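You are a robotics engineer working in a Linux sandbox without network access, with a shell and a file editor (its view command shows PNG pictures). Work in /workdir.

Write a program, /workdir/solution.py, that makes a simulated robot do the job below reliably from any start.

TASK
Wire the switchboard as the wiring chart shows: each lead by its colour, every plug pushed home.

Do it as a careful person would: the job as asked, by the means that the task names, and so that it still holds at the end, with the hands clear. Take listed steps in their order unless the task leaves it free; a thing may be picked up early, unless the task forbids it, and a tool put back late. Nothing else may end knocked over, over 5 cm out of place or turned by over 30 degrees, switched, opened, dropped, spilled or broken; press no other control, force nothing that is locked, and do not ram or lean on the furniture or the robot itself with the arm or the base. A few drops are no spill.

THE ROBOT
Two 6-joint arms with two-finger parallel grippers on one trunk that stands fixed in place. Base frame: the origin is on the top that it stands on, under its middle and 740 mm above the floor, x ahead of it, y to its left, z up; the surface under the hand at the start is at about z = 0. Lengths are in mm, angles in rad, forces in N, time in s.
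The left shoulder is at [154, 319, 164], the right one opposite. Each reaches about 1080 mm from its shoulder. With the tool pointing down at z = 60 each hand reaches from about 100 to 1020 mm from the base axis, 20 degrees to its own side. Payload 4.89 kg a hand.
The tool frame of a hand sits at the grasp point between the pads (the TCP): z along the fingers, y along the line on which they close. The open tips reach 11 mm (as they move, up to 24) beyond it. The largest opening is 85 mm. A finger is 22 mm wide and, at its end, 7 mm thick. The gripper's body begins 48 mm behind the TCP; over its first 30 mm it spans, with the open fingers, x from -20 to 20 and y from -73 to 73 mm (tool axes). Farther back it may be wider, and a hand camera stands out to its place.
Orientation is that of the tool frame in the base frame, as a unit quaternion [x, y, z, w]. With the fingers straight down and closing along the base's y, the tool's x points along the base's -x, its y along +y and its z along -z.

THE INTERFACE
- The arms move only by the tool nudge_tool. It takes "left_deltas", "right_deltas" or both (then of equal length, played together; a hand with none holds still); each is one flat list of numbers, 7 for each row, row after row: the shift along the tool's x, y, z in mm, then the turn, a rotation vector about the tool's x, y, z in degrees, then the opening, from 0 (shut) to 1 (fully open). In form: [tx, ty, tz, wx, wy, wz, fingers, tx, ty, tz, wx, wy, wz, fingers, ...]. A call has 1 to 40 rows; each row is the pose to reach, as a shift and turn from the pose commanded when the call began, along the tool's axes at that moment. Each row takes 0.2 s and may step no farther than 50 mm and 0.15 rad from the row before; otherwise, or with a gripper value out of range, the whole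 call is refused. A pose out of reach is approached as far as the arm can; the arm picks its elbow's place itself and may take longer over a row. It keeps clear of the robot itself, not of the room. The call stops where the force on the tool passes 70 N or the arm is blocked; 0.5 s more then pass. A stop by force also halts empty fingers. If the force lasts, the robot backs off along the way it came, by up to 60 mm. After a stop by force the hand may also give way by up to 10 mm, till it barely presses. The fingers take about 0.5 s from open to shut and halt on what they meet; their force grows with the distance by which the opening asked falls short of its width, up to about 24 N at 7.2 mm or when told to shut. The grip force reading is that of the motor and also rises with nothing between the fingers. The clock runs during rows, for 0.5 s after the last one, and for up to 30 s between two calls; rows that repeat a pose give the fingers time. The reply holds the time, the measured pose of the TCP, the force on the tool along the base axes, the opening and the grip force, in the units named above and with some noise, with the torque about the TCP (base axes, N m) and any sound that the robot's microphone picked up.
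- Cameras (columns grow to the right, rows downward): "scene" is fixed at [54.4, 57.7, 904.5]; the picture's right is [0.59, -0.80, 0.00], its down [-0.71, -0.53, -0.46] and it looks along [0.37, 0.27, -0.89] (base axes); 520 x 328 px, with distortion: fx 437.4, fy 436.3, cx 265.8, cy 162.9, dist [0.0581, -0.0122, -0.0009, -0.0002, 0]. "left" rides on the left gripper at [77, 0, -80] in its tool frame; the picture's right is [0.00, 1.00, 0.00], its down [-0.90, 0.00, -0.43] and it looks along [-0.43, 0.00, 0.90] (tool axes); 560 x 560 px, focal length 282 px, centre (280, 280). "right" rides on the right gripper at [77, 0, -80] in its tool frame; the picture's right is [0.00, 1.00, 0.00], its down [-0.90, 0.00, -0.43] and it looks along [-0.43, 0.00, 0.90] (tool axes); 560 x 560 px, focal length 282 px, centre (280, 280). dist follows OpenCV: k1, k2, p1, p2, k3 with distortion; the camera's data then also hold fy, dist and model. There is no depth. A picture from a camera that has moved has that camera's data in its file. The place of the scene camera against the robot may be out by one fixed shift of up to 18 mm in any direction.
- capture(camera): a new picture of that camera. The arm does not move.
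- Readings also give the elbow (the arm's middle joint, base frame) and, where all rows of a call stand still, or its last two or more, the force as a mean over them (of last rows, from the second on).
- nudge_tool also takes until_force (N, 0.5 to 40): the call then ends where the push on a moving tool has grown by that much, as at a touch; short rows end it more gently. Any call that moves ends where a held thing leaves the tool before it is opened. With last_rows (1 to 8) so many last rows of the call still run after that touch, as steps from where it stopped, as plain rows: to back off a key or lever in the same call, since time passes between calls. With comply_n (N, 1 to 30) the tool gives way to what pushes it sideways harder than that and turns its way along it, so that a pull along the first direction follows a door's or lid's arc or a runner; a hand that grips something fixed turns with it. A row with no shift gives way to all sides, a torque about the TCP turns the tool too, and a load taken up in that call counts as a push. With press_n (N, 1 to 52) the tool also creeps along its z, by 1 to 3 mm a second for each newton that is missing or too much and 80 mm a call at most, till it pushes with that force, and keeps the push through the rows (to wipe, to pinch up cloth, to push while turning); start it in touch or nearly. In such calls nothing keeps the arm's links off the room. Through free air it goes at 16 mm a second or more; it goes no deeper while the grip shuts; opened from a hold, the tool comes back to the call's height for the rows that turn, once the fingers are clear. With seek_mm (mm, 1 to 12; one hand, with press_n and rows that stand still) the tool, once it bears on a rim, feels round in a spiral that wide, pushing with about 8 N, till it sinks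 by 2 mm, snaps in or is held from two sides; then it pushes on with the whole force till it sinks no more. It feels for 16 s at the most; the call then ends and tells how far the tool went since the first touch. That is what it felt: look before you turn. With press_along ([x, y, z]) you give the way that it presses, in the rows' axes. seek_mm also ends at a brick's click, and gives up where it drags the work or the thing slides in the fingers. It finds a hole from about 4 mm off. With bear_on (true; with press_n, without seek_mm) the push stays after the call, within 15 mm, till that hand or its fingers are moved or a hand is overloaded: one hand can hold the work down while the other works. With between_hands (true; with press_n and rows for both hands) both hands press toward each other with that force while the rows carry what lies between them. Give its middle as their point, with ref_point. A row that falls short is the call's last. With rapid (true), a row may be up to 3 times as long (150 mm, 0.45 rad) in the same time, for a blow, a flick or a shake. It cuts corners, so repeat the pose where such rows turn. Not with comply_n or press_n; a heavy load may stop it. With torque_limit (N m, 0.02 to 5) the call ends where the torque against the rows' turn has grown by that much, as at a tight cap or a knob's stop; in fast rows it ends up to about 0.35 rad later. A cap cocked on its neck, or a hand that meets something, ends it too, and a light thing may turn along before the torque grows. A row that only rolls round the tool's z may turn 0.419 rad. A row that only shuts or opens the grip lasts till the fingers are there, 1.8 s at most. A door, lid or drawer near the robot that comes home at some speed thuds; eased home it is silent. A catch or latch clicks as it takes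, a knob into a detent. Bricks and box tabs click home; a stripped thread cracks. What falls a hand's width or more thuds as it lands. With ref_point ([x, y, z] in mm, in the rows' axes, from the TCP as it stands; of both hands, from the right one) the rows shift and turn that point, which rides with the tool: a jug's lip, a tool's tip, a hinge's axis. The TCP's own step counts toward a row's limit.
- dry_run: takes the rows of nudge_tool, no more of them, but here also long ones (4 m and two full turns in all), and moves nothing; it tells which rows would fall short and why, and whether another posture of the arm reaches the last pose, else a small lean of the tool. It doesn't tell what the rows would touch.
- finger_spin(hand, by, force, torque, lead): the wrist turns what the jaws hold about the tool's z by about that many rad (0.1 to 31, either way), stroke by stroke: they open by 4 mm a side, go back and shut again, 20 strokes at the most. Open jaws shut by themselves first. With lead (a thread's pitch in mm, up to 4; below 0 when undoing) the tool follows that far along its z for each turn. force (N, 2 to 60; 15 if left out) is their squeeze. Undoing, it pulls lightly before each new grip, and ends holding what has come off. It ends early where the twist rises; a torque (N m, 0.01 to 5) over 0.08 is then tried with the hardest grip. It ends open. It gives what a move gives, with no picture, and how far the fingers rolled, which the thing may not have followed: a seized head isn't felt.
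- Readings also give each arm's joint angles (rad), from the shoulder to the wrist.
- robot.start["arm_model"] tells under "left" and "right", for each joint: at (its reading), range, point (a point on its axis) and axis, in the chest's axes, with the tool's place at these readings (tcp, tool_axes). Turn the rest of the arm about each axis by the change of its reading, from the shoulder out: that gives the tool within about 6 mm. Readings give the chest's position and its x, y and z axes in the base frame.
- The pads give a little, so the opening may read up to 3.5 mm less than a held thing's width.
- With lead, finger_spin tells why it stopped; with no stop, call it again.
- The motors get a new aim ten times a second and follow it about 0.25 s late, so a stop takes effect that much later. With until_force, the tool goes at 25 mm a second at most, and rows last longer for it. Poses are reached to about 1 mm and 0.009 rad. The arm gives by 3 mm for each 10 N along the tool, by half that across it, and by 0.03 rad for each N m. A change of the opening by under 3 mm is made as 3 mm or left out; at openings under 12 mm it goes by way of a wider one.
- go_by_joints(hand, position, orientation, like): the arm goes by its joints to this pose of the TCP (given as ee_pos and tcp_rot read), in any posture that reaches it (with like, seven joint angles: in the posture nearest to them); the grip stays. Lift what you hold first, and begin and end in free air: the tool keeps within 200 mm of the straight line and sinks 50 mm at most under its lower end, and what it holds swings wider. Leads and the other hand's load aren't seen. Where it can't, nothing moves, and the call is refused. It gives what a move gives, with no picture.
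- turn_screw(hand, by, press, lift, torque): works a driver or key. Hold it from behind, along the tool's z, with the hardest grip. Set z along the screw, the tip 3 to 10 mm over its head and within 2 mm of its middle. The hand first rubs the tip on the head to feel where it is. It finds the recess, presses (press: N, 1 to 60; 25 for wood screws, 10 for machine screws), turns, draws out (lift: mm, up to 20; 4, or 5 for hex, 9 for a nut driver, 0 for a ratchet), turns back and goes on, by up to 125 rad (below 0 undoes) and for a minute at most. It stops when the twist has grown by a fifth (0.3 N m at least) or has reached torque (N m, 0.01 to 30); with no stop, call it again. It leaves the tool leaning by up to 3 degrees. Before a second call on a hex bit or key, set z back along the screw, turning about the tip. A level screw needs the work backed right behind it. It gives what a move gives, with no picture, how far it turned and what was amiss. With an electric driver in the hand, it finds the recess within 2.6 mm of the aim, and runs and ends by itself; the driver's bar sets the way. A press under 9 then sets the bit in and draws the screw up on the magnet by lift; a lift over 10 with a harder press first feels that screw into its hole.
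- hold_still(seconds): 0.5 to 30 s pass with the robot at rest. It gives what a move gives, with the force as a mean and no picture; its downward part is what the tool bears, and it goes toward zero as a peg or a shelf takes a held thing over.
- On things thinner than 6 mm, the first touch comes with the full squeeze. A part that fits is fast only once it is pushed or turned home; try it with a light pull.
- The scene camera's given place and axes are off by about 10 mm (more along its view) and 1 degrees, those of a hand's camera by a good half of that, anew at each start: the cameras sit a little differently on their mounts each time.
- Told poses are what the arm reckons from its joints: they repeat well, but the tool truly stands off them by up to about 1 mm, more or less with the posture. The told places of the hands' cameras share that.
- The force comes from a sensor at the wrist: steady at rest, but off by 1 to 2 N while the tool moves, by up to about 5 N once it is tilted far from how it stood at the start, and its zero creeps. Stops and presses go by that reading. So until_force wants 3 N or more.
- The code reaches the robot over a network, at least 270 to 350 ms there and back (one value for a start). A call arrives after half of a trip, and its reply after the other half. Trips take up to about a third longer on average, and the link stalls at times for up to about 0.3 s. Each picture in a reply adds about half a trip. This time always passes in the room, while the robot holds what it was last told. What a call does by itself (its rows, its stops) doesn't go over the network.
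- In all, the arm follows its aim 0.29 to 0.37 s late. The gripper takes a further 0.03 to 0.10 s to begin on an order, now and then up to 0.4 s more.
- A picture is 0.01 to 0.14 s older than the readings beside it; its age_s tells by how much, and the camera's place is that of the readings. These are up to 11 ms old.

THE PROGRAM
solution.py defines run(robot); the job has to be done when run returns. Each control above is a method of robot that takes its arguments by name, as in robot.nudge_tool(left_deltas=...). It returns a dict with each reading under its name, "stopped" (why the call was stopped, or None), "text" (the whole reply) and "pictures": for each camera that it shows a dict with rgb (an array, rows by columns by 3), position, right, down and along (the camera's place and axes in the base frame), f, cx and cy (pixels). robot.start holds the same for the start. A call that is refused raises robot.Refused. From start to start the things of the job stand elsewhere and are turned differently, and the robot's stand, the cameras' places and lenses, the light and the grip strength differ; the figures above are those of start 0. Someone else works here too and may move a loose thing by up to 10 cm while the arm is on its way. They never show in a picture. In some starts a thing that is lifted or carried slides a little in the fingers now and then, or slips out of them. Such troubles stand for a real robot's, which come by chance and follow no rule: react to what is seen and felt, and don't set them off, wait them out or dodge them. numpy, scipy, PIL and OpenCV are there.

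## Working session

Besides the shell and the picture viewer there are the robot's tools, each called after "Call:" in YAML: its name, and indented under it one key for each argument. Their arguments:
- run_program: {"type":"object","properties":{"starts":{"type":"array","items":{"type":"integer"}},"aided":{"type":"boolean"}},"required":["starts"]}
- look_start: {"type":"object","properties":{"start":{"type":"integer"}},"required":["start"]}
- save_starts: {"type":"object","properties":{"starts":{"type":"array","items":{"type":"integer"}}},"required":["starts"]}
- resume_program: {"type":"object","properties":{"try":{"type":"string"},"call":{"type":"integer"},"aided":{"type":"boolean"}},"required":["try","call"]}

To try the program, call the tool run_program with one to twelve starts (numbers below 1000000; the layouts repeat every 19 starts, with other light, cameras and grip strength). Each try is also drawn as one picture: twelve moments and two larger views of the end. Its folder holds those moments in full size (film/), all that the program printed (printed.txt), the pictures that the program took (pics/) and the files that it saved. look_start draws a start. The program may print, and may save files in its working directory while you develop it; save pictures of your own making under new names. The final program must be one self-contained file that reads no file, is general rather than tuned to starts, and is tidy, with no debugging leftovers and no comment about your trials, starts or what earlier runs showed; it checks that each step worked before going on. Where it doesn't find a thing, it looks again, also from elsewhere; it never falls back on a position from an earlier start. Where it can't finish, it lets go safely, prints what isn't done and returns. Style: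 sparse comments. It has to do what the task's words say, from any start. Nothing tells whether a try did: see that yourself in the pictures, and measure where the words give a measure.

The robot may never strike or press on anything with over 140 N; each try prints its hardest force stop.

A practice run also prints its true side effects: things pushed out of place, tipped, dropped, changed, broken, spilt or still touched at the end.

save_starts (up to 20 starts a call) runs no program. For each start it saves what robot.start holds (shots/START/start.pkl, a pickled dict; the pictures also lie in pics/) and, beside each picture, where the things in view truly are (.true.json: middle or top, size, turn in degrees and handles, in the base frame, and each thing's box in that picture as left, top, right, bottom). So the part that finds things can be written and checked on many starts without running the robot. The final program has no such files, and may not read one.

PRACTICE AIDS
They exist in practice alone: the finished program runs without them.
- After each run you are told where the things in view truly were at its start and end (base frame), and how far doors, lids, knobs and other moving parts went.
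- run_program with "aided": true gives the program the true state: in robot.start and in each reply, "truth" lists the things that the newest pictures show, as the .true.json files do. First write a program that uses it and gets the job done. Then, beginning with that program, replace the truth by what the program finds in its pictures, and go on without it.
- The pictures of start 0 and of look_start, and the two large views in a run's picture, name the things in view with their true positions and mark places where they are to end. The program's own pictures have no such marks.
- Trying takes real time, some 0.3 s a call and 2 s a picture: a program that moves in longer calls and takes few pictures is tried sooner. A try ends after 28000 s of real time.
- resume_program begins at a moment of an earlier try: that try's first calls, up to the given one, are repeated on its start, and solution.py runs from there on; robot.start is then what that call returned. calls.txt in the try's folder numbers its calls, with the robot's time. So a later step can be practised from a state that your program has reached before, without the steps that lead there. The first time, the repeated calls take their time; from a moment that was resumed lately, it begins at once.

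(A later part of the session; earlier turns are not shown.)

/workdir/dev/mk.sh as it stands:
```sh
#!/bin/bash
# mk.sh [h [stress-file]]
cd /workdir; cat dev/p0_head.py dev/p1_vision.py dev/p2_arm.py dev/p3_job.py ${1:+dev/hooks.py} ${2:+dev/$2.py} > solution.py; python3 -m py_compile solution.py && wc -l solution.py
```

Call:
run_program:
  starts: [900039,900048,900020,900040,900069,900033,900097,900008,900078,900028,900011,900081]
  aided: true

```text
start 900039: the program ran to its end; ended at 584 s after 417 calls; force stops 0; side effects: none; picture: runs/028_start900039/film.png
truly, at the start (base frame, mm): brown lead middle [318.0, 117.0, 3.0]; brown plug middle [386.0, 159.0, 6.0], turned -84.0 degrees; brown plug middle [393.0, 91.0, 6.0], turned -84.0 degrees; red lead middle [285.0, 429.0, 5.0]; red plug middle [360.0, 415.0, 6.0], turned -127.0 degrees; red plug middle [326.0, 359.0, 6.0], turned -126.0 degrees; yellow lead middle [311.0, 254.0, 3.0]; yellow plug middle [374.0, 304.0, 6.0], turned -77.0 degrees; yellow plug middle [389.0, 238.0, 6.0], turned -77.0 degrees; blue lead middle [250.0, 241.0, 3.0]; blue plug middle [363.0, 469.0, 7.0], turned -84.0 degrees; blue plug middle [393.0, 14.0, 6.0], turned -90.0 degrees; pump plunger middle [430.0, -95.0, 60.0], turned -90.0 degrees; pump barrel middle [360.0, -95.0, 52.0], turned -90.0 degrees; dip tube middle [285.0, -95.0, 57.0], turned -90.0 degrees; wiring chart middle [638.0, 255.0, 132.0], turned -90.0 degrees
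truly, at the end (base frame, mm): brown lead middle [349.0, 400.0, 27.0]; brown plug middle [417.0, 460.0, 36.0], turned -90.0 degrees; brown plug middle [417.0, 340.0, 36.0], turned -90.0 degrees; red lead middle [346.0, 255.0, 25.0]; red plug middle [417.0, 290.0, 36.0], turned -90.0 degrees; red plug middle [417.0, 220.0, 36.0], turned -90.0 degrees; yellow lead middle [345.0, 134.0, 29.0]; yellow plug middle [417.0, 170.0, 36.0], turned -90.0 degrees; yellow plug middle [417.0, 100.0, 36.0], turned -90.0 degrees; blue lead middle [269.0, 232.0, 11.0]; blue plug middle [417.0, 410.0, 36.0], turned -90.0 degrees; blue plug middle [417.0, 50.0, 36.0], turned -90.0 degrees; dip tube middle [285.0, -95.0, 57.0], turned -90.0 degrees; pump barrel middle [360.0, -95.0, 52.0], turned -90.0 degrees; pump plunger middle [430.0, -95.0, 60.0], turned -90.0 degrees; starch bottle middle [310.0, -245.0, 64.0], turned -90.0 degrees

start 900048: the program ran to its end; ended at 622 s after 408 calls; force stops 0; side effects: none; picture: runs/028_start900048/film.png
truly, at the start (base frame, mm): brown lead middle [318.0, 163.0, 3.0]; brown plug middle [394.0, 191.0, 6.0], turned -93.0 degrees; brown plug middle [387.0, 123.0, 6.0], turned -95.0 degrees; red lead middle [250.0, 334.0, 3.0]; red plug middle [306.0, 392.0, 6.0], turned -66.0 degrees; red plug middle [325.0, 337.0, 6.0], turned -60.0 degrees; yellow lead middle [262.0, 261.0, 4.0]; yellow plug middle [341.0, 273.0, 6.0], turned -105.0 degrees; yellow plug middle [322.0, 212.0, 6.0], turned -103.0 degrees; blue lead middle [230.0, 194.0, 2.0]; blue plug middle [315.0, 439.0, 6.0], turned -80.0 degrees; blue plug middle [396.0, -4.0, 6.0], turned -80.0 degrees; pump plunger middle [430.0, -95.0, 60.0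], turned -90.0 degrees; pump barrel middle [360.0, -95.0, 52.0], turned -90.0 degrees; dip tube middle [285.0, -95.0, 57.0], turned -90.0 degrees; wiring chart middle [638.0, 255.0, 132.0], turned -90.0 degrees
truly, at the end (base frame, mm): brown lead middle [349.0, 401.0, 27.0]; brown plug middle [417.0, 340.0, 36.0], turned -90.0 degrees; red lead middle [345.0, 255.0, 28.0]; red plug middle [417.0, 290.0, 36.0], turned -90.0 degrees; red plug middle [417.0, 220.0, 36.0], turned -90.0 degrees; yellow lead middle [345.0, 134.0, 26.0]; yellow plug middle [417.0, 170.0, 36.0], turned -90.0 degrees; yellow plug middle [417.0, 100.0, 36.0], turned -90.0 degrees; blue lead middle [272.0, 214.0, 10.0]; blue plug middle [417.0, 410.0, 36.0], turned -90.0 degrees; blue plug middle [417.0, 50.0, 36.0], turned -90.0 degrees; dip tube middle [285.0, -95.0, 57.0], turned -90.0 degrees; pump barrel middle [360.0, -95.0, 52.0], turned -90.0 degrees; pump plunger middle [430.0, -95.0, 60.0], turned -90.0 degrees; starch bottle middle [310.0, -245.0, 64.0], turned -90.0 degrees; thumb button middle [210.0, -185.0, 14.0], turned -90.0 degrees

start 900020: the program ran to its end; ended at 593 s after 415 calls; force stops 0; side effects: none; picture: runs/028_start900020/film.png
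truly, at the start (base frame, mm): brown lead middle [318.0, 117.0, 3.0]; brown plug middle [386.0, 159.0, 6.0], turned -84.0 degrees; brown plug middle [393.0, 91.0, 6.0], turned -84.0 degrees; red lead middle [285.0, 429.0, 5.0]; red plug middle [360.0, 415.0, 6.0], turned -127.0 degrees; red plug middle [326.0, 359.0, 6.0], turned -126.0 degrees; yellow lead middle [311.0, 254.0, 3.0]; yellow plug middle [374.0, 304.0, 6.0], turned -77.0 degrees; yellow plug middle [389.0, 238.0, 6.0], turned -77.0 degrees; blue lead middle [250.0, 241.0, 3.0]; blue plug middle [363.0, 469.0, 7.0], turned -84.0 degrees; blue plug middle [393.0, 14.0, 6.0], turned -90.0 degrees; pump plunger middle [430.0, -95.0, 60.0], turned -90.0 degrees; wiring chart middle [638.0, 255.0, 132.0], turned -90.0 degrees; pump barrel middle [360.0, -95.0, 52.0], turned -90.0 degrees; dip tube middle [285.0, -95.0, 57.0], turned -90.0 degrees
truly, at the end (base frame, mm): brown lead middle [349.0, 401.0, 27.0]; brown plug middle [417.0, 340.0, 36.0], turned -90.0 degrees; red lead middle [346.0, 255.0, 26.0]; red plug middle [417.0, 290.0, 36.0], turned -90.0 degrees; red plug middle [417.0, 220.0, 36.0], turned -90.0 degrees; yellow lead middle [345.0, 135.0, 29.0]; yellow plug middle [417.0, 170.0, 36.0], turned -90.0 degrees; yellow plug middle [417.0, 100.0, 36.0], turned -91.0 degrees; blue lead middle [269.0, 230.0, 10.0]; blue plug middle [417.0, 410.0, 36.0], turned -90.0 degrees; blue plug middle [417.0, 50.0, 36.0], turned -90.0 degrees; dip tube middle [285.0, -95.0, 57.0], turned -90.0 degrees; pump barrel middle [360.0, -95.0, 52.0], turned -90.0 degrees; pump plunger middle [430.0, -95.0, 60.0], turned -90.0 degrees; starch bottle middle [310.0, -245.0, 64.0], turned -90.0 degrees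; leaflet middle [629.0, -265.0, 133.0], turned -90.0 degrees

start 900040: the program ran to its end; ended at 611 s after 405 calls; force stops 0; side effects: none; picture: runs/028_start900040/film.png
truly, at the start (base frame, mm): brown lead middle [284.0, 112.0, 3.0]; brown plug middle [355.0, 148.0, 6.0], turned -88.0 degrees; brown plug middle [357.0, 80.0, 6.0], turned -88.0 degrees; red lead middle [309.0, 390.0, 3.0]; red plug middle [388.0, 399.0, 6.0], turned -109.0 degrees; red plug middle [366.0, 335.0, 6.0], turned -109.0 degrees; yellow lead middle [265.0, 257.0, 3.0]; yellow plug middle [338.0, 289.0, 6.0], turned -91.0 degrees; yellow plug middle [337.0, 221.0, 6.0], turned -91.0 degrees; blue lead middle [238.0, 267.0, 2.0]; blue plug middle [390.0, 477.0, 6.0], turned -96.0 degrees; blue plug middle [340.0, 29.0, 6.0], turned -96.0 degrees; pump plunger middle [430.0, -95.0, 60.0], turned -90.0 degrees; pump barrel middle [360.0, -95.0, 52.0], turned -90.0 degrees; dip tube middle [285.0, -95.0, 57.0], turned -90.0 degrees; wiring chart middle [640.0, 218.0, 132.0], turned -89.0 degrees
truly, at the end (base frame, mm): brown lead middle [349.0, 401.0, 26.0]; brown plug middle [417.0, 340.0, 36.0], turned -90.0 degrees; red lead middle [345.0, 254.0, 28.0]; red plug middle [417.0, 290.0, 36.0], turned -90.0 degrees; red plug middle [417.0, 220.0, 36.0], turned -90.0 degrees; yellow lead middle [345.0, 134.0, 28.0]; yellow plug middle [417.0, 170.0, 36.0], turned -90.0 degrees; yellow plug middle [417.0, 100.0, 36.0], turned -90.0 degrees; blue lead middle [267.0, 239.0, 10.0]; blue plug middle [417.0, 410.0, 36.0], turned -90.0 degrees; blue plug middle [417.0, 50.0, 36.0], turned -90.0 degrees; dip tube middle [285.0, -95.0, 57.0], turned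 -90.0 degrees; pump barrel middle [360.0, -95.0, 52.0], turned -90.0 degrees; pump plunger middle [430.0, -95.0, 60.0], turned -90.0 degrees; leaflet middle [629.0, -265.0, 133.0], turned -90.0 degrees; starch bottle middle [310.0, -245.0, 64.0], turned -90.0 degrees

start 900069: the program ran to its end; ended at 604 s after 404 calls; force stops 0; side effects: none; picture: runs/028_start900069/film.png
truly, at the start (base frame, mm): brown lead middle [305.0, 111.0, 3.0]; brown plug middle [383.0, 130.0, 6.0], turned -102.0 degrees; brown plug middle [369.0, 63.0, 6.0], turned -101.0 degrees; red lead middle [258.0, 361.0, 3.0]; red plug middle [323.0, 407.0, 6.0], turned -80.0 degrees; red plug middle [335.0, 339.0, 6.0], turned -80.0 degrees; yellow lead middle [284.0, 204.0, 3.0]; yellow plug middle [326.0, 272.0, 6.0], turned -56.0 degrees; yellow plug middle [363.0, 215.0, 6.0], turned -56.0 degrees; blue lead middle [245.0, 257.0, 2.0]; blue plug middle [379.0, 478.0, 6.0], turned -92.0 degrees; blue plug middle [366.0, 29.0, 6.0], turned -92.0 degrees; pump plunger middle [430.0, -95.0, 60.0], turned -90.0 degrees; pump barrel middle [360.0, -95.0, 52.0], turned -90.0 degrees; dip tube middle [285.0, -95.0, 57.0], turned -90.0 degrees; wiring chart middle [637.0, 312.0, 132.0], turned -89.0 degrees
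truly, at the end (base frame, mm): brown lead middle [349.0, 401.0, 27.0]; brown plug middle [417.0, 340.0, 36.0], turned -90.0 degrees; red lead middle [346.0, 254.0, 27.0]; red plug middle [417.0, 290.0, 36.0], turned -90.0 degrees; red plug middle [417.0, 220.0, 36.0], turned -90.0 degrees; yellow lead middle [345.0, 134.0, 29.0]; yellow plug middle [417.0, 169.0, 36.0], turned -89.0 degrees; yellow plug middle [417.0, 100.0, 36.0], turned -90.0 degrees; blue lead middle [268.0, 241.0, 11.0]; blue plug middle [417.0, 410.0, 36.0], turned -90.0 degrees; blue plug middle [417.0, 50.0, 36.0], turned -90.0 degrees; dip tube middle [285.0, -95.0, 57.0], turned -90.0 degrees; pump barrel middle [360.0, -95.0, 52.0], turned -90.0 degrees; pump plunger middle [430.0, -95.0, 60.0], turned -90.0 degrees; starch bottle middle [310.0, -245.0, 64.0], turned -90.0 degrees; thumb button middle [210.0, -185.0, 14.0], turned -90.0 degrees

start 900033: the program ran to its end; ended at 589 s after 397 calls; force stops 0; side effects: none; picture: runs/028_start900033/film.png
truly, at the start (base frame, mm): brown lead middle [251.0, 96.0, 6.0]; brown plug middle [305.0, 148.0, 6.0], turned -72.0 degrees; brown plug middle [326.0, 108.0, 6.0], turned -57.0 degrees; red lead middle [282.0, 352.0, 3.0]; red plug middle [344.0, 401.0, 6.0], turned -77.0 degrees; red plug middle [360.0, 335.0, 6.0], turned -77.0 degrees; yellow lead middle [289.0, 227.0, 3.0]; yellow plug middle [352.0, 275.0, 6.0], turned -78.0 degrees; yellow plug middle [366.0, 209.0, 6.0], turned -78.0 degrees; blue lead middle [249.0, 272.0, 2.0]; blue plug middle [375.0, 499.0, 6.0], turned -90.0 degrees; blue plug middle [379.0, 49.0, 6.0], turned -87.0 degrees; pump plunger middle [430.0, -95.0, 60.0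], turned -90.0 degrees; pump barrel middle [360.0, -95.0, 52.0], turned -90.0 degrees; dip tube middle [285.0, -95.0, 57.0], turned -90.0 degrees; starch bottle middle [310.0, -245.0, 64.0], turned -90.0 degrees
truly, at the end (base frame, mm): brown lead middle [349.0, 401.0, 27.0]; brown plug middle [417.0, 460.0, 36.0], turned -90.0 degrees; brown plug middle [417.0, 340.0, 36.0], turned -90.0 degrees; red lead middle [345.0, 255.0, 28.0]; red plug middle [417.0, 290.0, 36.0], turned -90.0 degrees; yellow lead middle [345.0, 135.0, 28.0]; yellow plug middle [417.0, 170.0, 36.0], turned -90.0 degrees; yellow plug middle [417.0, 100.0, 36.0], turned -91.0 degrees; blue lead middle [268.0, 243.0, 10.0]; blue plug middle [417.0, 410.0, 36.0], turned -90.0 degrees; blue plug middle [417.0, 50.0, 36.0], turned -90.0 degrees; dip tube middle [285.0, -95.0, 57.0], turned -90.0 degrees; pump barrel middle [360.0, -95.0, 52.0], turned -90.0 degrees; pump plunger middle [430.0, -95.0, 60.0], turned -90.0 degrees; starch bottle middle [310.0, -245.0, 64.0], turned -90.0 degrees; spray head middle [445.0, -300.0, 25.0], turned -90.0 degrees

start 900097: the program ran to its end; ended at 599 s after 403 calls; force stops 0; side effects: none; picture: runs/028_start900097/film.png
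truly, at the start (base frame, mm): brown lead middle [284.0, 112.0, 3.0]; brown plug middle [355.0, 148.0, 6.0], turned -88.0 degrees; brown plug middle [357.0, 80.0, 6.0], turned -88.0 degrees; red lead middle [309.0, 390.0, 3.0]; red plug middle [388.0, 399.0, 6.0], turned -109.0 degrees; red plug middle [366.0, 335.0, 6.0], turned -109.0 degrees; yellow lead middle [265.0, 257.0, 3.0]; yellow plug middle [338.0, 289.0, 6.0], turned -91.0 degrees; yellow plug middle [337.0, 221.0, 6.0], turned -91.0 degrees; blue lead middle [238.0, 267.0, 2.0]; blue plug middle [390.0, 477.0, 6.0], turned -96.0 degrees; blue plug middle [340.0, 29.0, 6.0], turned -96.0 degrees; pump barrel middle [360.0, -95.0, 52.0], turned -90.0 degrees; pump plunger middle [430.0, -95.0, 60.0], turned -90.0 degrees; dip tube middle [285.0, -95.0, 57.0], turned -90.0 degrees; wiring chart middle [640.0, 218.0, 132.0], turned -89.0 degrees
truly, at the end (base frame, mm): brown lead middle [349.0, 401.0, 28.0]; brown plug middle [417.0, 340.0, 36.0], turned -90.0 degrees; red lead middle [345.0, 254.0, 30.0]; red plug middle [417.0, 290.0, 36.0], turned -90.0 degrees; red plug middle [417.0, 220.0, 36.0], turned -90.0 degrees; yellow lead middle [345.0, 134.0, 30.0]; yellow plug middle [417.0, 170.0, 36.0], turned -89.0 degrees; yellow plug middle [417.0, 100.0, 36.0], turned -90.0 degrees; blue lead middle [267.0, 240.0, 11.0]; blue plug middle [417.0, 410.0, 36.0], turned -90.0 degrees; blue plug middle [417.0, 50.0, 36.0], turned -90.0 degrees; dip tube middle [285.0, -95.0, 57.0], turned -90.0 degrees; pump barrel middle [360.0, -95.0, 52.0], turned -90.0 degrees; pump plunger middle [430.0, -95.0, 60.0], turned -90.0 degrees; starch bottle middle [310.0, -245.0, 64.0], turned -90.0 degrees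; spray head middle [445.0, -300.0, 25.0], turned -90.0 degrees

start 900008: the program ran to its end; ended at 640 s after 405 calls; force stops 0; side effects: none; picture: runs/028_start900008/film.png
truly, at the start (base frame, mm): brown lead middle [232.0, 152.0, 3.0]; brown plug middle [301.0, 193.0, 6.0], turned -83.0 degrees; brown plug middle [308.0, 126.0, 6.0], turned -85.0 degrees; red lead middle [263.0, 385.0, 3.0]; red plug middle [342.0, 386.0, 6.0], turned -115.0 degrees; red plug middle [314.0, 324.0, 6.0], turned -115.0 degrees; yellow lead middle [297.0, 209.0, 3.0]; yellow plug middle [354.0, 265.0, 6.0], turned -71.0 degrees; yellow plug middle [377.0, 201.0, 6.0], turned -71.0 degrees; blue lead middle [205.0, 235.0, 2.0]; blue plug middle [360.0, 442.0, 6.0], turned -97.0 degrees; blue plug middle [303.0, -4.0, 6.0], turned -97.0 degrees; pump plunger middle [430.0, -95.0, 60.0], turned -90.0 degrees; pump barrel middle [360.0, -95.0, 52.0], turned -90.0 degrees; dip tube middle [285.0, -95.0, 57.0], turned -90.0 degrees; starch bottle middle [310.0, -245.0, 64.0], turned -90.0 degrees
truly, at the end (base frame, mm): brown lead middle [349.0, 400.0, 27.0]; brown plug middle [417.0, 340.0, 36.0], turned -90.0 degrees; red lead middle [345.0, 254.0, 29.0]; red plug middle [417.0, 290.0, 36.0], turned -90.0 degrees; yellow lead middle [345.0, 134.0, 29.0]; yellow plug middle [417.0, 170.0, 36.0], turned -89.0 degrees; yellow plug middle [417.0, 100.0, 36.0], turned -90.0 degrees; blue lead middle [266.0, 233.0, 10.0]; blue plug middle [417.0, 410.0, 36.0], turned -90.0 degrees; blue plug middle [417.0, 50.0, 36.0], turned -90.0 degrees; dip tube middle [285.0, -95.0, 57.0], turned -90.0 degrees; pump barrel middle [360.0, -95.0, 52.0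], turned -90.0 degrees; pump plunger middle [430.0, -95.0, 60.0], turned -90.0 degrees; starch bottle middle [310.0, -245.0, 64.0], turned -90.0 degrees; spray head middle [445.0, -300.0, 25.0], turned -90.0 degrees; thumb button middle [210.0, -185.0, 14.0], turned -90.0 degrees

start 900078: the program ran to its end; ended at 614 s after 406 calls; force stops 0; side effects: none; picture: runs/028_start900078/film.png
truly, at the start (base frame, mm): brown lead middle [284.0, 112.0, 3.0]; brown plug middle [355.0, 148.0, 6.0], turned -88.0 degrees; brown plug middle [357.0, 80.0, 6.0], turned -88.0 degrees; red lead middle [309.0, 391.0, 3.0]; red plug middle [388.0, 399.0, 6.0], turned -109.0 degrees; red plug middle [366.0, 335.0, 6.0], turned -109.0 degrees; yellow lead middle [265.0, 257.0, 3.0]; yellow plug middle [338.0, 289.0, 6.0], turned -91.0 degrees; yellow plug middle [337.0, 221.0, 6.0], turned -91.0 degrees; blue lead middle [238.0, 267.0, 2.0]; blue plug middle [389.0, 477.0, 6.0], turned -96.0 degrees; blue plug middle [340.0, 29.0, 6.0], turned -96.0 degrees; pump plunger middle [430.0, -95.0, 60.0], turned -90.0 degrees; pump barrel middle [360.0, -95.0, 52.0], turned -90.0 degrees; dip tube middle [285.0, -95.0, 57.0], turned -90.0 degrees; wiring chart middle [639.0, 218.0, 132.0], turned -89.0 degrees
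truly, at the end (base frame, mm): brown lead middle [349.0, 401.0, 26.0]; brown plug middle [417.0, 340.0, 36.0], turned -90.0 degrees; red lead middle [345.0, 255.0, 29.0]; red plug middle [417.0, 290.0, 36.0], turned -90.0 degrees; red plug middle [417.0, 220.0, 36.0], turned -90.0 degrees; yellow lead middle [345.0, 135.0, 28.0]; yellow plug middle [417.0, 170.0, 36.0], turned -90.0 degrees; yellow plug middle [417.0, 100.0, 36.0], turned -90.0 degrees; blue lead middle [268.0, 242.0, 10.0]; blue plug middle [417.0, 410.0, 36.0], turned -90.0 degrees; blue plug middle [417.0, 50.0, 36.0], turned -90.0 degrees; dip tube middle [285.0, -95.0, 57.0], turned -90.0 degrees; pump barrel middle [360.0, -95.0, 52.0], turned -90.0 degrees; pump plunger middle [430.0, -95.0, 60.0], turned -90.0 degrees; starch bottle middle [310.0, -245.0, 64.0], turned -90.0 degrees; thumb button middle [210.0, -185.0, 14.0], turned -90.0 degrees

start 900028: the program ran to its end; ended at 597 s after 404 calls; force stops 0; side effects: none; picture: runs/028_start900028/film.png
truly, at the start (base frame, mm): brown lead middle [231.0, 175.0, 5.0]; brown plug middle [308.0, 189.0, 6.0], turned -106.0 degrees; brown plug middle [293.0, 122.0, 6.0], turned -106.0 degrees; red lead middle [272.0, 364.0, 3.0]; red plug middle [325.0, 424.0, 6.0], turned -67.0 degrees; red plug middle [351.0, 361.0, 6.0], turned -67.0 degrees; yellow lead middle [308.0, 252.0, 3.0]; yellow plug middle [372.0, 299.0, 6.0], turned -78.0 degrees; yellow plug middle [385.0, 233.0, 6.0], turned -78.0 degrees; blue lead middle [239.0, 241.0, 2.0]; blue plug middle [367.0, 466.0, 6.0], turned -90.0 degrees; blue plug middle [367.0, 16.0, 6.0], turned -92.0 degrees; pump plunger middle [430.0, -95.0,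 60.0], turned -90.0 degrees; pump barrel middle [360.0, -95.0, 52.0], turned -90.0 degrees; dip tube middle [285.0, -95.0, 57.0], turned -90.0 degrees; wiring chart middle [638.0, 255.0, 132.0], turned -90.0 degrees
truly, at the end (base frame, mm): brown lead middle [349.0, 401.0, 27.0]; brown plug middle [417.0, 460.0, 36.0], turned -90.0 degrees; brown plug middle [417.0, 340.0, 36.0], turned -90.0 degrees; red lead middle [345.0, 255.0, 28.0]; red plug middle [417.0, 290.0, 36.0], turned -90.0 degrees; yellow lead middle [345.0, 135.0, 28.0]; yellow plug middle [417.0, 170.0, 36.0], turned -90.0 degrees; yellow plug middle [417.0, 100.0, 36.0], turned -90.0 degrees; blue lead middle [268.0, 236.0, 10.0]; blue plug middle [417.0, 410.0, 36.0], turned -90.0 degrees; blue plug middle [417.0, 50.0, 36.0], turned -90.0 degrees; dip tube middle [285.0, -95.0, 57.0], turned -90.0 degrees; pump barrel middle [360.0, -95.0, 52.0], turned -90.0 degrees; pump plunger middle [430.0, -95.0, 60.0], turned -90.0 degrees; leaflet middle [629.0, -265.0, 133.0], turned -90.0 degrees; starch bottle middle [310.0, -245.0, 64.0], turned -90.0 degrees

start 900011: the program ran to its end; ended at 621 s after 419 calls; force stops 0; side effects: none; picture: runs/028_start900011/film.png
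truly, at the start (base frame, mm): brown lead middle [267.0, 139.0, 3.0]; brown plug middle [345.0, 158.0, 6.0], turned -101.0 degrees; brown plug middle [331.0, 91.0, 6.0], turned -101.0 degrees; red lead middle [274.0, 415.0, 3.0]; red plug middle [353.0, 418.0, 6.0], turned -113.0 degrees; red plug middle [327.0, 356.0, 6.0], turned -113.0 degrees; yellow lead middle [295.0, 226.0, 3.0]; yellow plug middle [347.0, 286.0, 6.0], turned -66.0 degrees; yellow plug middle [375.0, 224.0, 6.0], turned -66.0 degrees; blue lead middle [215.0, 264.0, 2.0]; blue plug middle [316.0, 502.0, 6.0], turned -84.0 degrees; blue plug middle [367.0, 55.0, 6.0], turned -83.0 degrees; pump plunger middle [430.0, -95.0, 60.0], turned -90.0 degrees; pump barrel middle [360.0, -95.0, 52.0], turned -90.0 degrees; wiring chart middle [638.0, 255.0, 132.0], turned -90.0 degrees; leaflet middle [629.0, -265.0, 133.0], turned -90.0 degrees
truly, at the end (base frame, mm): brown lead middle [349.0, 400.0, 27.0]; brown plug middle [417.0, 340.0, 36.0], turned -90.0 degrees; red lead middle [345.0, 255.0, 28.0]; red plug middle [417.0, 290.0, 36.0], turned -90.0 degrees; red plug middle [417.0, 220.0, 36.0], turned -90.0 degrees; yellow lead middle [345.0, 135.0, 28.0]; yellow plug middle [417.0, 170.0, 36.0], turned -90.0 degrees; yellow plug middle [417.0, 100.0, 36.0], turned -90.0 degrees; blue lead middle [267.0, 240.0, 10.0]; blue plug middle [417.0, 410.0, 36.0], turned -90.0 degrees; blue plug middle [417.0, 50.0, 36.0], turned -90.0 degrees; dip tube middle [285.0, -95.0, 57.0], turned -90.0 degrees; pump barrel middle [360.0, -95.0, 52.0], turned -90.0 degrees; leaflet middle [629.0, -265.0, 133.0], turned -90.0 degrees; pump plunger middle [430.0, -95.0, 60.0], turned -90.0 degrees;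 spray head middle [445.0, -299.0, 25.0], turned -90.0 degrees

start 900081: the program ran to its end; ended at 583 s after 407 calls; force stops 0; side effects: none; picture: runs/028_start900081/film.png
truly, at the start (base frame, mm): brown lead middle [232.0, 207.0, 4.0]; brown plug middle [303.0, 244.0, 7.0], turned -87.0 degrees; brown plug middle [307.0, 176.0, 6.0], turned -87.0 degrees; red lead middle [287.0, 406.0, 3.0]; red plug middle [366.0, 415.0, 6.0], turned -109.0 degrees; red plug middle [344.0, 350.0, 6.0], turned -109.0 degrees; yellow lead middle [286.0, 229.0, 3.0]; yellow plug middle [344.0, 283.0, 6.0], turned -72.0 degrees; yellow plug middle [365.0, 218.0, 6.0], turned -72.0 degrees; blue lead middle [212.0, 294.0, 2.0]; blue plug middle [340.0, 518.0, 6.0], turned -90.0 degrees; blue plug middle [340.0, 68.0, 6.0], turned -90.0 degrees; pump plunger middle [430.0, -95.0, 60.0], turned -90.0 degrees; pump barrel middle [360.0, -95.0, 52.0], turned -90.0 degrees; dip tube middle [285.0, -95.0, 57.0], turned -90.0 degrees; wiring chart middle [638.0, 273.0, 132.0], turned -89.0 degrees
truly, at the end (base frame, mm): brown lead middle [349.0, 401.0, 25.0]; brown plug middle [417.0, 340.0, 36.0], turned -90.0 degrees; red lead middle [345.0, 255.0, 29.0]; red plug middle [417.0, 290.0, 36.0], turned -90.0 degrees; red plug middle [417.0, 220.0, 36.0], turned -90.0 degrees; yellow lead middle [345.0, 135.0, 28.0]; yellow plug middle [417.0, 170.0, 36.0], turned -90.0 degrees; yellow plug middle [417.0, 100.0, 35.0], turned -91.0 degrees; blue lead middle [267.0, 240.0, 10.0]; blue plug middle [417.0, 410.0, 35.0], turned -90.0 degrees; blue plug middle [417.0, 50.0, 36.0], turned -90.0 degrees; dip tube middle [285.0, -95.0, 57.0],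 turned -90.0 degrees; pump barrel middle [360.0, -95.0, 52.0], turned -90.0 degrees; pump plunger middle [430.0, -95.0, 60.0], turned -90.0 degrees; starch bottle middle [310.0, -245.0, 64.0], turned -90.0 degrees; thumb button middle [210.0, -185.0, 14.0], turned -90.0 degrees
```

```bash
cd /workdir; python3 dev/sum.py 028; cat dev/slips.py dev/shuffle.py | head -90
```

```text
== 028_start900008 wire 8 park 1 again 7 cord 0 aside 0 seek 0 wide 0 ['END cpu 49 ']
== 028_start900011 wire 8 park 1 again 7 cord 0 aside 0 seek 0 wide 0 ['END cpu 45 ']
== 028_start900020 wire 8 park 1 again 7 cord 0 aside 0 seek 0 wide 0 ['END cpu 41 ']
    61 hold err holds held(-2.4,16.8,t6) TRUE held(-3.2,18.2,t2) w12.0
    67 hold err holds held(-2.4,16.8,t6) TRUE held(-3.6,17.8,t2) w12.0
== 028_start900028 wire 8 park 1 again 7 cord 0 aside 0 seek 0 wide 0 ['END cpu 39 ']
== 028_start900033 wire 8 park 1 again 7 cord 0 aside 0 seek 0 wide 0 ['END cpu 46 ']
== 028_start900039 wire 8 park 1 again 7 cord 0 aside 0 seek 0 wide 0 ['END cpu 44 ']
== 028_start900040 wire 8 park 1 again 7 cord 0 aside 0 seek 0 wide 0 ['END cpu 50 ']
== 028_start900048 wire 8 park 1 again 7 cord 0 aside 0 seek 0 wide 0 ['END cpu 49 ']
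== 028_start900069 wire 8 park 1 again 7 cord 0 aside 0 seek 0 wide 0 ['END cpu 47 ']
== 028_start900078 wire 8 park 1 again 7 cord 0 aside 0 seek 0 wide 0 ['END cpu 47 ']
== 028_start900081 wire 8 park 1 again 7 cord 0 aside 0 seek 0 wide 0 ['END cpu 51 ']
    14 hold err holds held(-3.2,18.1,t-0) TRUE held(-3.0,17.4,t-4) w11.9
== 028_start900097 wire 8 park 1 again 7 cord 0 aside 0 seek 0 wide 0 ['END cpu 48 ']


# ---- development only: let held plugs fall or slide now and then ----
_follow=Arm.follow; _rng=[None]; _left=[3]
def _f2(self,path,step=35.0):
    if _rng[0] is None: _rng[0]=np.random.default_rng(int(self.robot.start['pictures']['left']['rgb'].sum()))
    rng=_rng[0]
    if self.opening==0 and self.width>5 and _left[0] and self.p[2]>60 and rng.random()<0.22:
        _left[0]-=1
        poses=self.steps(path,step); n=rng.integers(1,len(poses)+1); _follow(self,poses[:n][:40],step)
        _p('!! FORCED DROP',self.p,_stack[-1:])
        self.set_fingers(20.0); self.nudge([(self.p,self.R)]*3); self.set_fingers(0.0)
        raise Trouble('dropped')
    return _follow(self,path,step)
Arm.follow=_f2


# ---- development only: shuffle the leads before the job ----
_map=Job.map_table
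def _map2(self):
    _map(self); arm=self.arm
    rng=np.random.default_rng(int(self.robot.start['pictures']['left']['rgb'].sum()))
    for colour in rng.choice(COLOURS,2,replace=False):
        try:
            scene=self.survey(); plugs=[p for p in scene.loose if p.colour==colour]
            d=direction(rng.uniform(0,360))*rng.uniform(40,100); turn=rng.uniform(-35,35); mid=np.mean([p.centre for p in plugs],axis=0)
            goals=[mid+d+turned(p.centre-mid,UP,turn*(colour!='blue')) for p in plugs]
            shift=np.zeros(3)
            for g in goals: shift+=np.clip(g+shift,[270,0,0],[395,500,99])-(g+shift)
            for p0,g in sorted(zip(plugs,goals),key=lambda t:-t[0].centre@d):
                scene=self.survey(); plug=min((p for p in scene.loose if p.colour==colour),key=lambda p:np.linalg.norm(p.centre-p0.centre))
                grip,_=self.plan_grip(plug,scene); held=self.pick(plug,grip,scene)
                for roll in (0,10,20):
                    R=orient(heading_of(p0.axis)+turn,0,roll); p=g+shift-R@held.centre; p[2]=30
                    if self.hand_is_clear(p,R,scene) and arm.route([(p+70*UP,R),(p,R)]): break
                else: R=arm.R; p=arm.p-60*UP
                self.put_down(p,R)
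        except (Trouble,self.robot.Refused) as e: self.recover()
    self.misses.clear(); _p('SHUFFLED t%.0f'%arm.reading['time'])
Job.map_table=_map2
```

```bash
cd /workdir; dev/mk.sh && cp solution.py dev/final_b.py && diff dev/final_a.py dev/final_b.py; grep -n -i -E "truth|open\(|pickle|debug|aided" solution.py
```

```text
1199 solution.py
86c86
<     yellow = (v > 0.12) & (v > 0.9 * u)
---
>     yellow = (v > 0.12) & (v >= 0.7 * u)
638c638
<         self.parked, self.restarts, self.failures = Counter(), Counter(), Counter()
---
>         self.parked, self.restarts, self.regrips, self.failures = Counter(), Counter(), Counter(), Counter()
1044c1044
<         """Whether a new picture shows the plug in the hand where it was gripped."""
---
>         """Whether a new picture shows the plug in the hand where it was gripped; less strict after each regrip."""
1051c1051,1055
<         return likeness(seen, [view]) > 0.55 and np.linalg.norm(seen.centre - plug.centre) < 4.5
---
>         leeway = min(self.regrips[held.colour], 3)
>         good = (likeness(seen, [view]) > 0.55 - 0.07 * leeway
>                 and np.linalg.norm(seen.centre - plug.centre) < 4.5 + 0.4 * leeway)
>         self.regrips[held.colour] += not good
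>         return good
```

Call:
run_program:
  starts: [820000,820001,820002,820003,820004,820005,820006,820007,820008]

```text
start 820000: the program ran to its end; ended at 577 s after 411 calls; force stops 0; side effects: none; picture: runs/029_start820000/film.png
truly, at the start (base frame, mm): brown lead middle [231.0, 175.0, 5.0]; brown plug middle [308.0, 189.0, 6.0], turned -106.0 degrees; brown plug middle [293.0, 122.0, 6.0], turned -106.0 degrees; red lead middle [272.0, 364.0, 3.0]; red plug middle [325.0, 424.0, 6.0], turned -67.0 degrees; red plug middle [351.0, 361.0, 6.0], turned -67.0 degrees; yellow lead middle [308.0, 252.0, 3.0]; yellow plug middle [372.0, 299.0, 6.0], turned -78.0 degrees; yellow plug middle [385.0, 233.0, 6.0], turned -78.0 degrees; blue lead middle [239.0, 241.0, 2.0]; blue plug middle [367.0, 466.0, 6.0], turned -90.0 degrees; blue plug middle [367.0, 16.0, 6.0], turned -92.0 degrees; pump plunger middle [430.0, -95.0, 60.0], turned -90.0 degrees; pump barrel middle [360.0, -95.0, 52.0], turned -90.0 degrees; dip tube middle [285.0, -95.0, 57.0], turned -90.0 degrees; starch bottle middle [310.0, -245.0, 64.0], turned -90.0 degrees
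truly, at the end (base frame, mm): brown lead middle [349.0, 400.0, 26.0]; brown plug middle [417.0, 460.0, 35.0], turned -89.0 degrees; brown plug middle [417.0, 340.0, 36.0], turned -90.0 degrees; red lead middle [345.0, 255.0, 29.0]; red plug middle [417.0, 290.0, 36.0], turned -90.0 degrees; yellow lead middle [345.0, 135.0, 29.0]; yellow plug middle [417.0, 170.0, 36.0], turned -90.0 degrees; yellow plug middle [417.0, 100.0, 36.0], turned -90.0 degrees; blue lead middle [268.0, 236.0, 10.0]; blue plug middle [417.0, 410.0, 35.0], turned -89.0 degrees; blue plug middle [417.0, 50.0, 36.0], turned -90.0 degrees; dip tube middle [285.0, -95.0, 57.0], turned -90.0 degrees; pump barrel middle [360.0, -95.0, 52.0], turned -90.0 degrees; pump plunger middle [430.0, -95.0, 60.0], turned -90.0 degrees; starch bottle middle [310.0, -245.0, 64.0], turned -90.0 degrees; spray head middle [445.0, -300.0, 25.0], turned -90.0 degrees

start 820001: the program ran to its end; ended at 592 s after 401 calls; force stops 0; side effects: none; picture: runs/029_start820001/film.png
truly, at the start (base frame, mm): brown lead middle [318.0, 163.0, 3.0]; brown plug middle [394.0, 191.0, 6.0], turned -93.0 degrees; brown plug middle [387.0, 123.0, 6.0], turned -95.0 degrees; red lead middle [250.0, 334.0, 3.0]; red plug middle [306.0, 392.0, 6.0], turned -66.0 degrees; red plug middle [325.0, 337.0, 6.0], turned -60.0 degrees; yellow lead middle [262.0, 261.0, 4.0]; yellow plug middle [341.0, 273.0, 6.0], turned -105.0 degrees; yellow plug middle [322.0, 212.0, 6.0], turned -103.0 degrees; blue lead middle [230.0, 194.0, 2.0]; blue plug middle [315.0, 439.0, 6.0], turned -80.0 degrees; blue plug middle [396.0, -4.0, 6.0], turned -80.0 degrees; pump plunger middle [430.0, -95.0,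 60.0], turned -90.0 degrees; pump barrel middle [360.0, -95.0, 52.0], turned -90.0 degrees; dip tube middle [285.0, -95.0, 57.0], turned -90.0 degrees; wiring chart middle [638.0, 255.0, 132.0], turned -90.0 degrees
truly, at the end (base frame, mm): brown lead middle [349.0, 401.0, 27.0]; brown plug middle [417.0, 460.0, 36.0], turned -90.0 degrees; brown plug middle [417.0, 340.0, 36.0], turned -90.0 degrees; red lead middle [346.0, 255.0, 25.0]; red plug middle [417.0, 290.0, 36.0], turned -90.0 degrees; red plug middle [417.0, 220.0, 36.0], turned -90.0 degrees; yellow lead middle [346.0, 135.0, 26.0]; yellow plug middle [417.0, 170.0, 35.0], turned -91.0 degrees; yellow plug middle [417.0, 100.0, 36.0], turned -91.0 degrees; blue lead middle [271.0, 215.0, 10.0]; blue plug middle [417.0, 410.0, 36.0], turned -90.0 degrees; blue plug middle [417.0, 50.0, 36.0], turned -90.0 degrees; dip tube middle [285.0, -95.0, 57.0], turned -90.0 degrees; pump barrel middle [360.0, -95.0, 52.0], turned -90.0 degrees; pump plunger middle [430.0, -95.0, 60.0], turned -90.0 degrees; starch bottle middle [310.0, -245.0, 64.0], turned -90.0 degrees

start 820002: the program ran to its end; ended at 612 s after 415 calls; force stops 0; side effects: none; picture: runs/029_start820002/film.png
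truly, at the start (base frame, mm): brown lead middle [267.0, 139.0, 3.0]; brown plug middle [345.0, 158.0, 6.0], turned -101.0 degrees; brown plug middle [331.0, 91.0, 6.0], turned -101.0 degrees; red lead middle [274.0, 415.0, 3.0]; red plug middle [353.0, 418.0, 6.0], turned -113.0 degrees; red plug middle [327.0, 356.0, 6.0], turned -113.0 degrees; yellow lead middle [295.0, 226.0, 3.0]; yellow plug middle [347.0, 286.0, 6.0], turned -66.0 degrees; yellow plug middle [375.0, 224.0, 6.0], turned -66.0 degrees; blue lead middle [215.0, 264.0, 2.0]; blue plug middle [316.0, 502.0, 6.0], turned -84.0 degrees; blue plug middle [367.0, 55.0, 6.0], turned -83.0 degrees; pump plunger middle [430.0, -95.0, 60.0], turned -90.0 degrees; pump barrel middle [360.0, -95.0, 52.0], turned -90.0 degrees; dip tube middle [285.0, -95.0, 57.0], turned -90.0 degrees; wiring chart middle [638.0, 255.0, 132.0], turned -90.0 degrees
truly, at the end (base frame, mm): brown lead middle [349.0, 401.0, 27.0]; brown plug middle [417.0, 340.0, 36.0], turned -90.0 degrees; red lead middle [345.0, 255.0, 29.0]; red plug middle [417.0, 290.0, 36.0], turned -90.0 degrees; red plug middle [417.0, 220.0, 36.0], turned -90.0 degrees; yellow lead middle [345.0, 135.0, 30.0]; yellow plug middle [417.0, 170.0, 36.0], turned -90.0 degrees; yellow plug middle [417.0, 100.0, 36.0], turned -91.0 degrees; blue lead middle [267.0, 241.0, 10.0]; blue plug middle [417.0, 410.0, 36.0], turned -90.0 degrees; blue plug middle [417.0, 50.0, 36.0], turned -90.0 degrees; dip tube middle [285.0, -95.0, 57.0], turned -90.0 degrees; pump barrel middle [360.0, -95.0, 52.0], turned -90.0 degrees; pump plunger middle [430.0, -95.0, 60.0], turned -90.0 degrees; leaflet middle [629.0, -265.0, 133.0], turned -90.0 degrees; starch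 bottle middle [310.0, -245.0, 64.0], turned -90.0 degrees

start 820003: the program ran to its end; ended at 581 s after 401 calls; force stops 0; side effects: none; picture: runs/029_start820003/film.png
truly, at the start (base frame, mm): brown lead middle [305.0, 111.0, 3.0]; brown plug middle [383.0, 130.0, 6.0], turned -102.0 degrees; brown plug middle [369.0, 63.0, 6.0], turned -101.0 degrees; red lead middle [258.0, 361.0, 3.0]; red plug middle [323.0, 407.0, 6.0], turned -80.0 degrees; red plug middle [335.0, 340.0, 6.0], turned -80.0 degrees; yellow lead middle [284.0, 204.0, 3.0]; yellow plug middle [326.0, 272.0, 6.0], turned -56.0 degrees; yellow plug middle [363.0, 215.0, 6.0], turned -56.0 degrees; blue lead middle [245.0, 257.0, 2.0]; blue plug middle [379.0, 478.0, 6.0], turned -92.0 degrees; blue plug middle [366.0, 29.0, 6.0], turned -92.0 degrees; pump barrel middle [360.0, -95.0, 52.0], turned -90.0 degrees; pump plunger middle [430.0, -95.0, 60.0], turned -90.0 degrees; dip tube middle [285.0, -95.0, 57.0], turned -90.0 degrees; wiring chart middle [637.0, 312.0, 132.0], turned -89.0 degrees
truly, at the end (base frame, mm): brown lead middle [349.0, 401.0, 26.0]; brown plug middle [417.0, 460.0, 36.0], turned -90.0 degrees; brown plug middle [417.0, 340.0, 36.0], turned -90.0 degrees; red lead middle [346.0, 255.0, 26.0]; red plug middle [417.0, 290.0, 36.0], turned -91.0 degrees; red plug middle [417.0, 220.0, 36.0], turned -91.0 degrees; yellow lead middle [345.0, 135.0, 29.0]; yellow plug middle [417.0, 170.0, 36.0], turned -90.0 degrees; yellow plug middle [417.0, 100.0, 36.0], turned -91.0 degrees; blue lead middle [268.0, 242.0, 10.0]; blue plug middle [417.0, 410.0, 36.0], turned -90.0 degrees; blue plug middle [417.0, 50.0, 36.0], turned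 -90.0 degrees; dip tube middle [285.0, -95.0, 57.0], turned -90.0 degrees; pump barrel middle [360.0, -95.0, 52.0], turned -90.0 degrees; pump plunger middle [430.0, -95.0, 60.0], turned -90.0 degrees; starch bottle middle [310.0, -245.0, 64.0], turned -90.0 degrees

start 820004: the program ran to its end; ended at 589 s after 406 calls; force stops 0; side effects: none; picture: runs/029_start820004/film.png
truly, at the start (base frame, mm): brown lead middle [302.0, 117.0, 3.0]; brown plug middle [369.0, 160.0, 6.0], turned -82.0 degrees; brown plug middle [378.0, 93.0, 6.0], turned -82.0 degrees; red lead middle [280.0, 335.0, 3.0]; red plug middle [316.0, 406.0, 6.0], turned -52.0 degrees; red plug middle [357.0, 352.0, 6.0], turned -52.0 degrees; yellow lead middle [261.0, 244.0, 3.0]; yellow plug middle [327.0, 289.0, 6.0], turned -81.0 degrees; yellow plug middle [338.0, 222.0, 6.0], turned -81.0 degrees; blue lead middle [203.0, 304.0, 2.0]; blue plug middle [364.0, 506.0, 6.0], turned -99.0 degrees; blue plug middle [295.0, 62.0, 6.0], turned -99.0 degrees; pump plunger middle [430.0, -95.0, 60.0], turned -90.0 degrees; pump barrel middle [360.0, -95.0, 52.0], turned -90.0 degrees; dip tube middle [285.0, -95.0, 57.0], turned -90.0 degrees; wiring chart middle [637.0, 290.0, 132.0], turned -91.0 degrees
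truly, at the end (base frame, mm): brown lead middle [349.0, 400.0, 26.0]; brown plug middle [417.0, 460.0, 36.0], turned -89.0 degrees; brown plug middle [417.0, 340.0, 35.0], turned -89.0 degrees; red lead middle [345.0, 254.0, 28.0]; red plug middle [417.0, 290.0, 35.0], turned -89.0 degrees; red plug middle [417.0, 220.0, 36.0], turned -90.0 degrees; yellow lead middle [345.0, 134.0, 28.0]; yellow plug middle [417.0, 170.0, 36.0], turned -89.0 degrees; yellow plug middle [417.0, 100.0, 36.0], turned -90.0 degrees; blue lead middle [268.0, 241.0, 10.0]; blue plug middle [417.0, 410.0, 36.0], turned -90.0 degrees; blue plug middle [417.0, 50.0, 36.0], turned -90.0 degrees; dip tube middle [285.0, -95.0, 57.0], turned -90.0 degrees; pump barrel middle [360.0, -95.0, 52.0], turned -90.0 degrees; pump plunger middle [430.0, -95.0, 60.0], turned -90.0 degrees; starch bottle middle [310.0, -245.0, 64.0], turned -90.0 degrees

start 820005: the program ran to its end; ended at 590 s after 401 calls; force stops 0; side effects: none; picture: runs/029_start820005/film.png
truly, at the start (base frame, mm): brown lead middle [251.0, 96.0, 6.0]; brown plug middle [305.0, 148.0, 6.0], turned -72.0 degrees; brown plug middle [326.0, 108.0, 6.0], turned -57.0 degrees; red lead middle [282.0, 352.0, 3.0]; red plug middle [344.0, 401.0, 6.0], turned -77.0 degrees; red plug middle [360.0, 335.0, 6.0], turned -77.0 degrees; yellow lead middle [289.0, 227.0, 3.0]; yellow plug middle [352.0, 275.0, 6.0], turned -78.0 degrees; yellow plug middle [366.0, 209.0, 6.0], turned -78.0 degrees; blue lead middle [249.0, 272.0, 2.0]; blue plug middle [375.0, 499.0, 6.0], turned -90.0 degrees; blue plug middle [379.0, 49.0, 6.0], turned -87.0 degrees; pump plunger middle [430.0, -95.0, 60.0],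 turned -90.0 degrees; pump barrel middle [360.0, -95.0, 52.0], turned -90.0 degrees; dip tube middle [285.0, -95.0, 57.0], turned -90.0 degrees; wiring chart middle [638.0, 255.0, 132.0], turned -90.0 degrees
truly, at the end (base frame, mm): brown lead middle [349.0, 401.0, 27.0]; brown plug middle [417.0, 340.0, 36.0], turned -90.0 degrees; red lead middle [345.0, 254.0, 29.0]; red plug middle [417.0, 290.0, 36.0], turned -90.0 degrees; red plug middle [417.0, 220.0, 36.0], turned -90.0 degrees; yellow lead middle [345.0, 135.0, 29.0]; yellow plug middle [417.0, 170.0, 36.0], turned -90.0 degrees; yellow plug middle [417.0, 100.0, 36.0], turned -90.0 degrees; blue lead middle [268.0, 243.0, 10.0]; blue plug middle [417.0, 410.0, 36.0], turned -90.0 degrees; blue plug middle [417.0, 50.0, 36.0], turned -90.0 degrees; dip tube middle [285.0, -95.0, 57.0], turned -90.0 degrees; pump barrel middle [360.0, -95.0, 52.0], turned -90.0 degrees; pump plunger middle [430.0, -95.0, 60.0], turned -90.0 degrees; leaflet middle [629.0, -265.0, 133.0], turned -90.0 degrees; starch bottle middle [310.0, -245.0, 64.0], turned -90.0 degrees

start 820006: the program ran to its end; ended at 580 s after 409 calls; force stops 0; side effects: none; picture: runs/029_start820006/film.png
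truly, at the start (base frame, mm): brown lead middle [253.0, 119.0, 5.0]; brown plug middle [307.0, 177.0, 6.0], turned -67.0 degrees; brown plug middle [332.0, 116.0, 6.0], turned -66.0 degrees; red lead middle [301.0, 376.0, 3.0]; red plug middle [379.0, 390.0, 6.0], turned -105.0 degrees; red plug middle [361.0, 324.0, 6.0], turned -105.0 degrees; yellow lead middle [316.0, 257.0, 3.0]; yellow plug middle [389.0, 288.0, 6.0], turned -92.0 degrees; yellow plug middle [386.0, 220.0, 6.0], turned -92.0 degrees; blue lead middle [259.0, 279.0, 2.0]; blue plug middle [396.0, 499.0, 6.0], turned -92.0 degrees; blue plug middle [378.0, 49.0, 6.0], turned -92.0 degrees; pump plunger middle [430.0, -95.0, 60.0], turned -90.0 degrees; pump barrel middle [360.0, -95.0, 52.0], turned -90.0 degrees; dip tube middle [285.0, -95.0, 57.0], turned -90.0 degrees; starch bottle middle [310.0, -245.0, 64.0], turned -90.0 degrees
truly, at the end (base frame, mm): brown lead middle [349.0, 402.0, 28.0]; brown plug middle [417.0, 340.0, 36.0], turned -91.0 degrees; red lead middle [345.0, 255.0, 29.0]; red plug middle [417.0, 290.0, 36.0], turned -90.0 degrees; red plug middle [417.0, 220.0, 36.0], turned -90.0 degrees; yellow lead middle [345.0, 135.0, 30.0]; yellow plug middle [417.0, 170.0, 36.0], turned -90.0 degrees; yellow plug middle [417.0, 100.0, 36.0], turned -90.0 degrees; blue lead middle [268.0, 241.0, 10.0]; blue plug middle [417.0, 410.0, 36.0], turned -90.0 degrees; blue plug middle [417.0, 50.0, 36.0], turned -90.0 degrees; dip tube middle [285.0, -95.0, 57.0], turned -90.0 degrees; pump barrel middle [360.0, -95.0, 52.0], turned -90.0 degrees; pump plunger middle [430.0, -95.0, 60.0], turned -90.0 degrees; starch bottle middle [310.0, -245.0, 64.0], turned -90.0 degrees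; thumb button middle [210.0, -185.0, 14.0], turned -90.0 degrees

start 820007: the program ran to its end; ended at 601 s after 410 calls; force stops 0; side effects: none; picture: runs/029_start820007/film.png
truly, at the start (base frame, mm): brown lead middle [268.0, 147.0, 3.0]; brown plug middle [337.0, 186.0, 6.0], turned -86.0 degrees; brown plug middle [342.0, 118.0, 6.0], turned -86.0 degrees; red lead middle [293.0, 384.0, 3.0]; red plug middle [367.0, 414.0, 6.0], turned -93.0 degrees; red plug middle [364.0, 346.0, 6.0], turned -93.0 degrees; yellow lead middle [258.0, 262.0, 3.0]; yellow plug middle [321.0, 310.0, 6.0], turned -78.0 degrees; yellow plug middle [335.0, 244.0, 6.0], turned -78.0 degrees; blue lead middle [222.0, 245.0, 2.0]; blue plug middle [311.0, 488.0, 6.0], turned -80.0 degrees; blue plug middle [386.0, 45.0, 6.0], turned -80.0 degrees; pump plunger middle [430.0, -95.0, 60.0], turned -90.0 degrees; pump barrel middle [360.0, -95.0, 52.0], turned -90.0 degrees; dip tube middle [285.0, -95.0, 57.0], turned -90.0 degrees; starch bottle middle [310.0, -245.0, 64.0], turned -90.0 degrees
truly, at the end (base frame, mm): brown lead middle [349.0, 401.0, 27.0]; brown plug middle [417.0, 340.0, 36.0], turned -90.0 degrees; red lead middle [345.0, 255.0, 29.0]; red plug middle [417.0, 290.0, 36.0], turned -90.0 degrees; yellow lead middle [345.0, 134.0, 30.0]; yellow plug middle [417.0, 170.0, 36.0], turned -89.0 degrees; yellow plug middle [417.0, 100.0, 36.0], turned -90.0 degrees; blue lead middle [267.0, 235.0, 11.0]; blue plug middle [417.0, 410.0, 36.0], turned -90.0 degrees; blue plug middle [417.0, 50.0, 36.0], turned -90.0 degrees; dip tube middle [285.0, -95.0, 57.0], turned -90.0 degrees; pump barrel middle [360.0, -95.0, 52.0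], turned -90.0 degrees; pump plunger middle [430.0, -95.0, 60.0], turned -90.0 degrees; starch bottle middle [310.0, -245.0, 64.0], turned -90.0 degrees; thumb button middle [210.0, -185.0, 14.0], turned -90.0 degrees; spray head middle [445.0, -299.0, 25.0], turned -90.0 degrees

start 820008: the program ran to its end; ended at 589 s after 406 calls; force stops 0; side effects: none; picture: runs/029_start820008/film.png
truly, at the start (base frame, mm): brown lead middle [301.0, 60.0, 3.0]; brown plug middle [339.0, 130.0, 6.0], turned -54.0 degrees; brown plug middle [379.0, 75.0, 6.0], turned -54.0 degrees; red lead middle [286.0, 405.0, 3.0]; red plug middle [365.0, 418.0, 6.0], turned -106.0 degrees; red plug middle [346.0, 352.0, 6.0], turned -106.0 degrees; yellow lead middle [303.0, 210.0, 3.0]; yellow plug middle [371.0, 250.0, 6.0], turned -85.0 degrees; yellow plug middle [378.0, 182.0, 6.0], turned -85.0 degrees; blue lead middle [212.0, 222.0, 2.0]; blue plug middle [316.0, 459.0, 6.0], turned -84.0 degrees; blue plug middle [362.0, 11.0, 6.0], turned -84.0 degrees; pump plunger middle [430.0, -95.0, 60.0], turned -90.0 degrees; pump barrel middle [360.0, -95.0, 52.0], turned -90.0 degrees; dip tube middle [285.0, -95.0, 57.0], turned -90.0 degrees; wiring chart middle [634.0, 330.0, 132.0], turned -90.0 degrees
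truly, at the end (base frame, mm): brown lead middle [349.0, 401.0, 28.0]; brown plug middle [417.0, 460.0, 36.0], turned -90.0 degrees; brown plug middle [417.0, 340.0, 36.0], turned -90.0 degrees; red lead middle [345.0, 255.0, 29.0]; red plug middle [417.0, 290.0, 36.0], turned -91.0 degrees; red plug middle [417.0, 220.0, 36.0], turned -91.0 degrees; yellow lead middle [345.0, 135.0, 29.0]; yellow plug middle [417.0, 170.0, 36.0], turned -90.0 degrees; yellow plug middle [417.0, 100.0, 36.0], turned -91.0 degrees; blue lead middle [268.0, 222.0, 11.0]; blue plug middle [417.0, 410.0, 36.0], turned -90.0 degrees; blue plug middle [417.0, 50.0, 36.0], turned -90.0 degrees; dip tube middle [285.0, -95.0, 57.0], turned -90.0 degrees; pump barrel middle [360.0, -95.0, 52.0], turned -90.0 degrees; pump plunger middle [430.0, -95.0, 60.0], turned -90.0 degrees; starch bottle middle [310.0, -245.0, 64.0], turned -90.0 degrees
```

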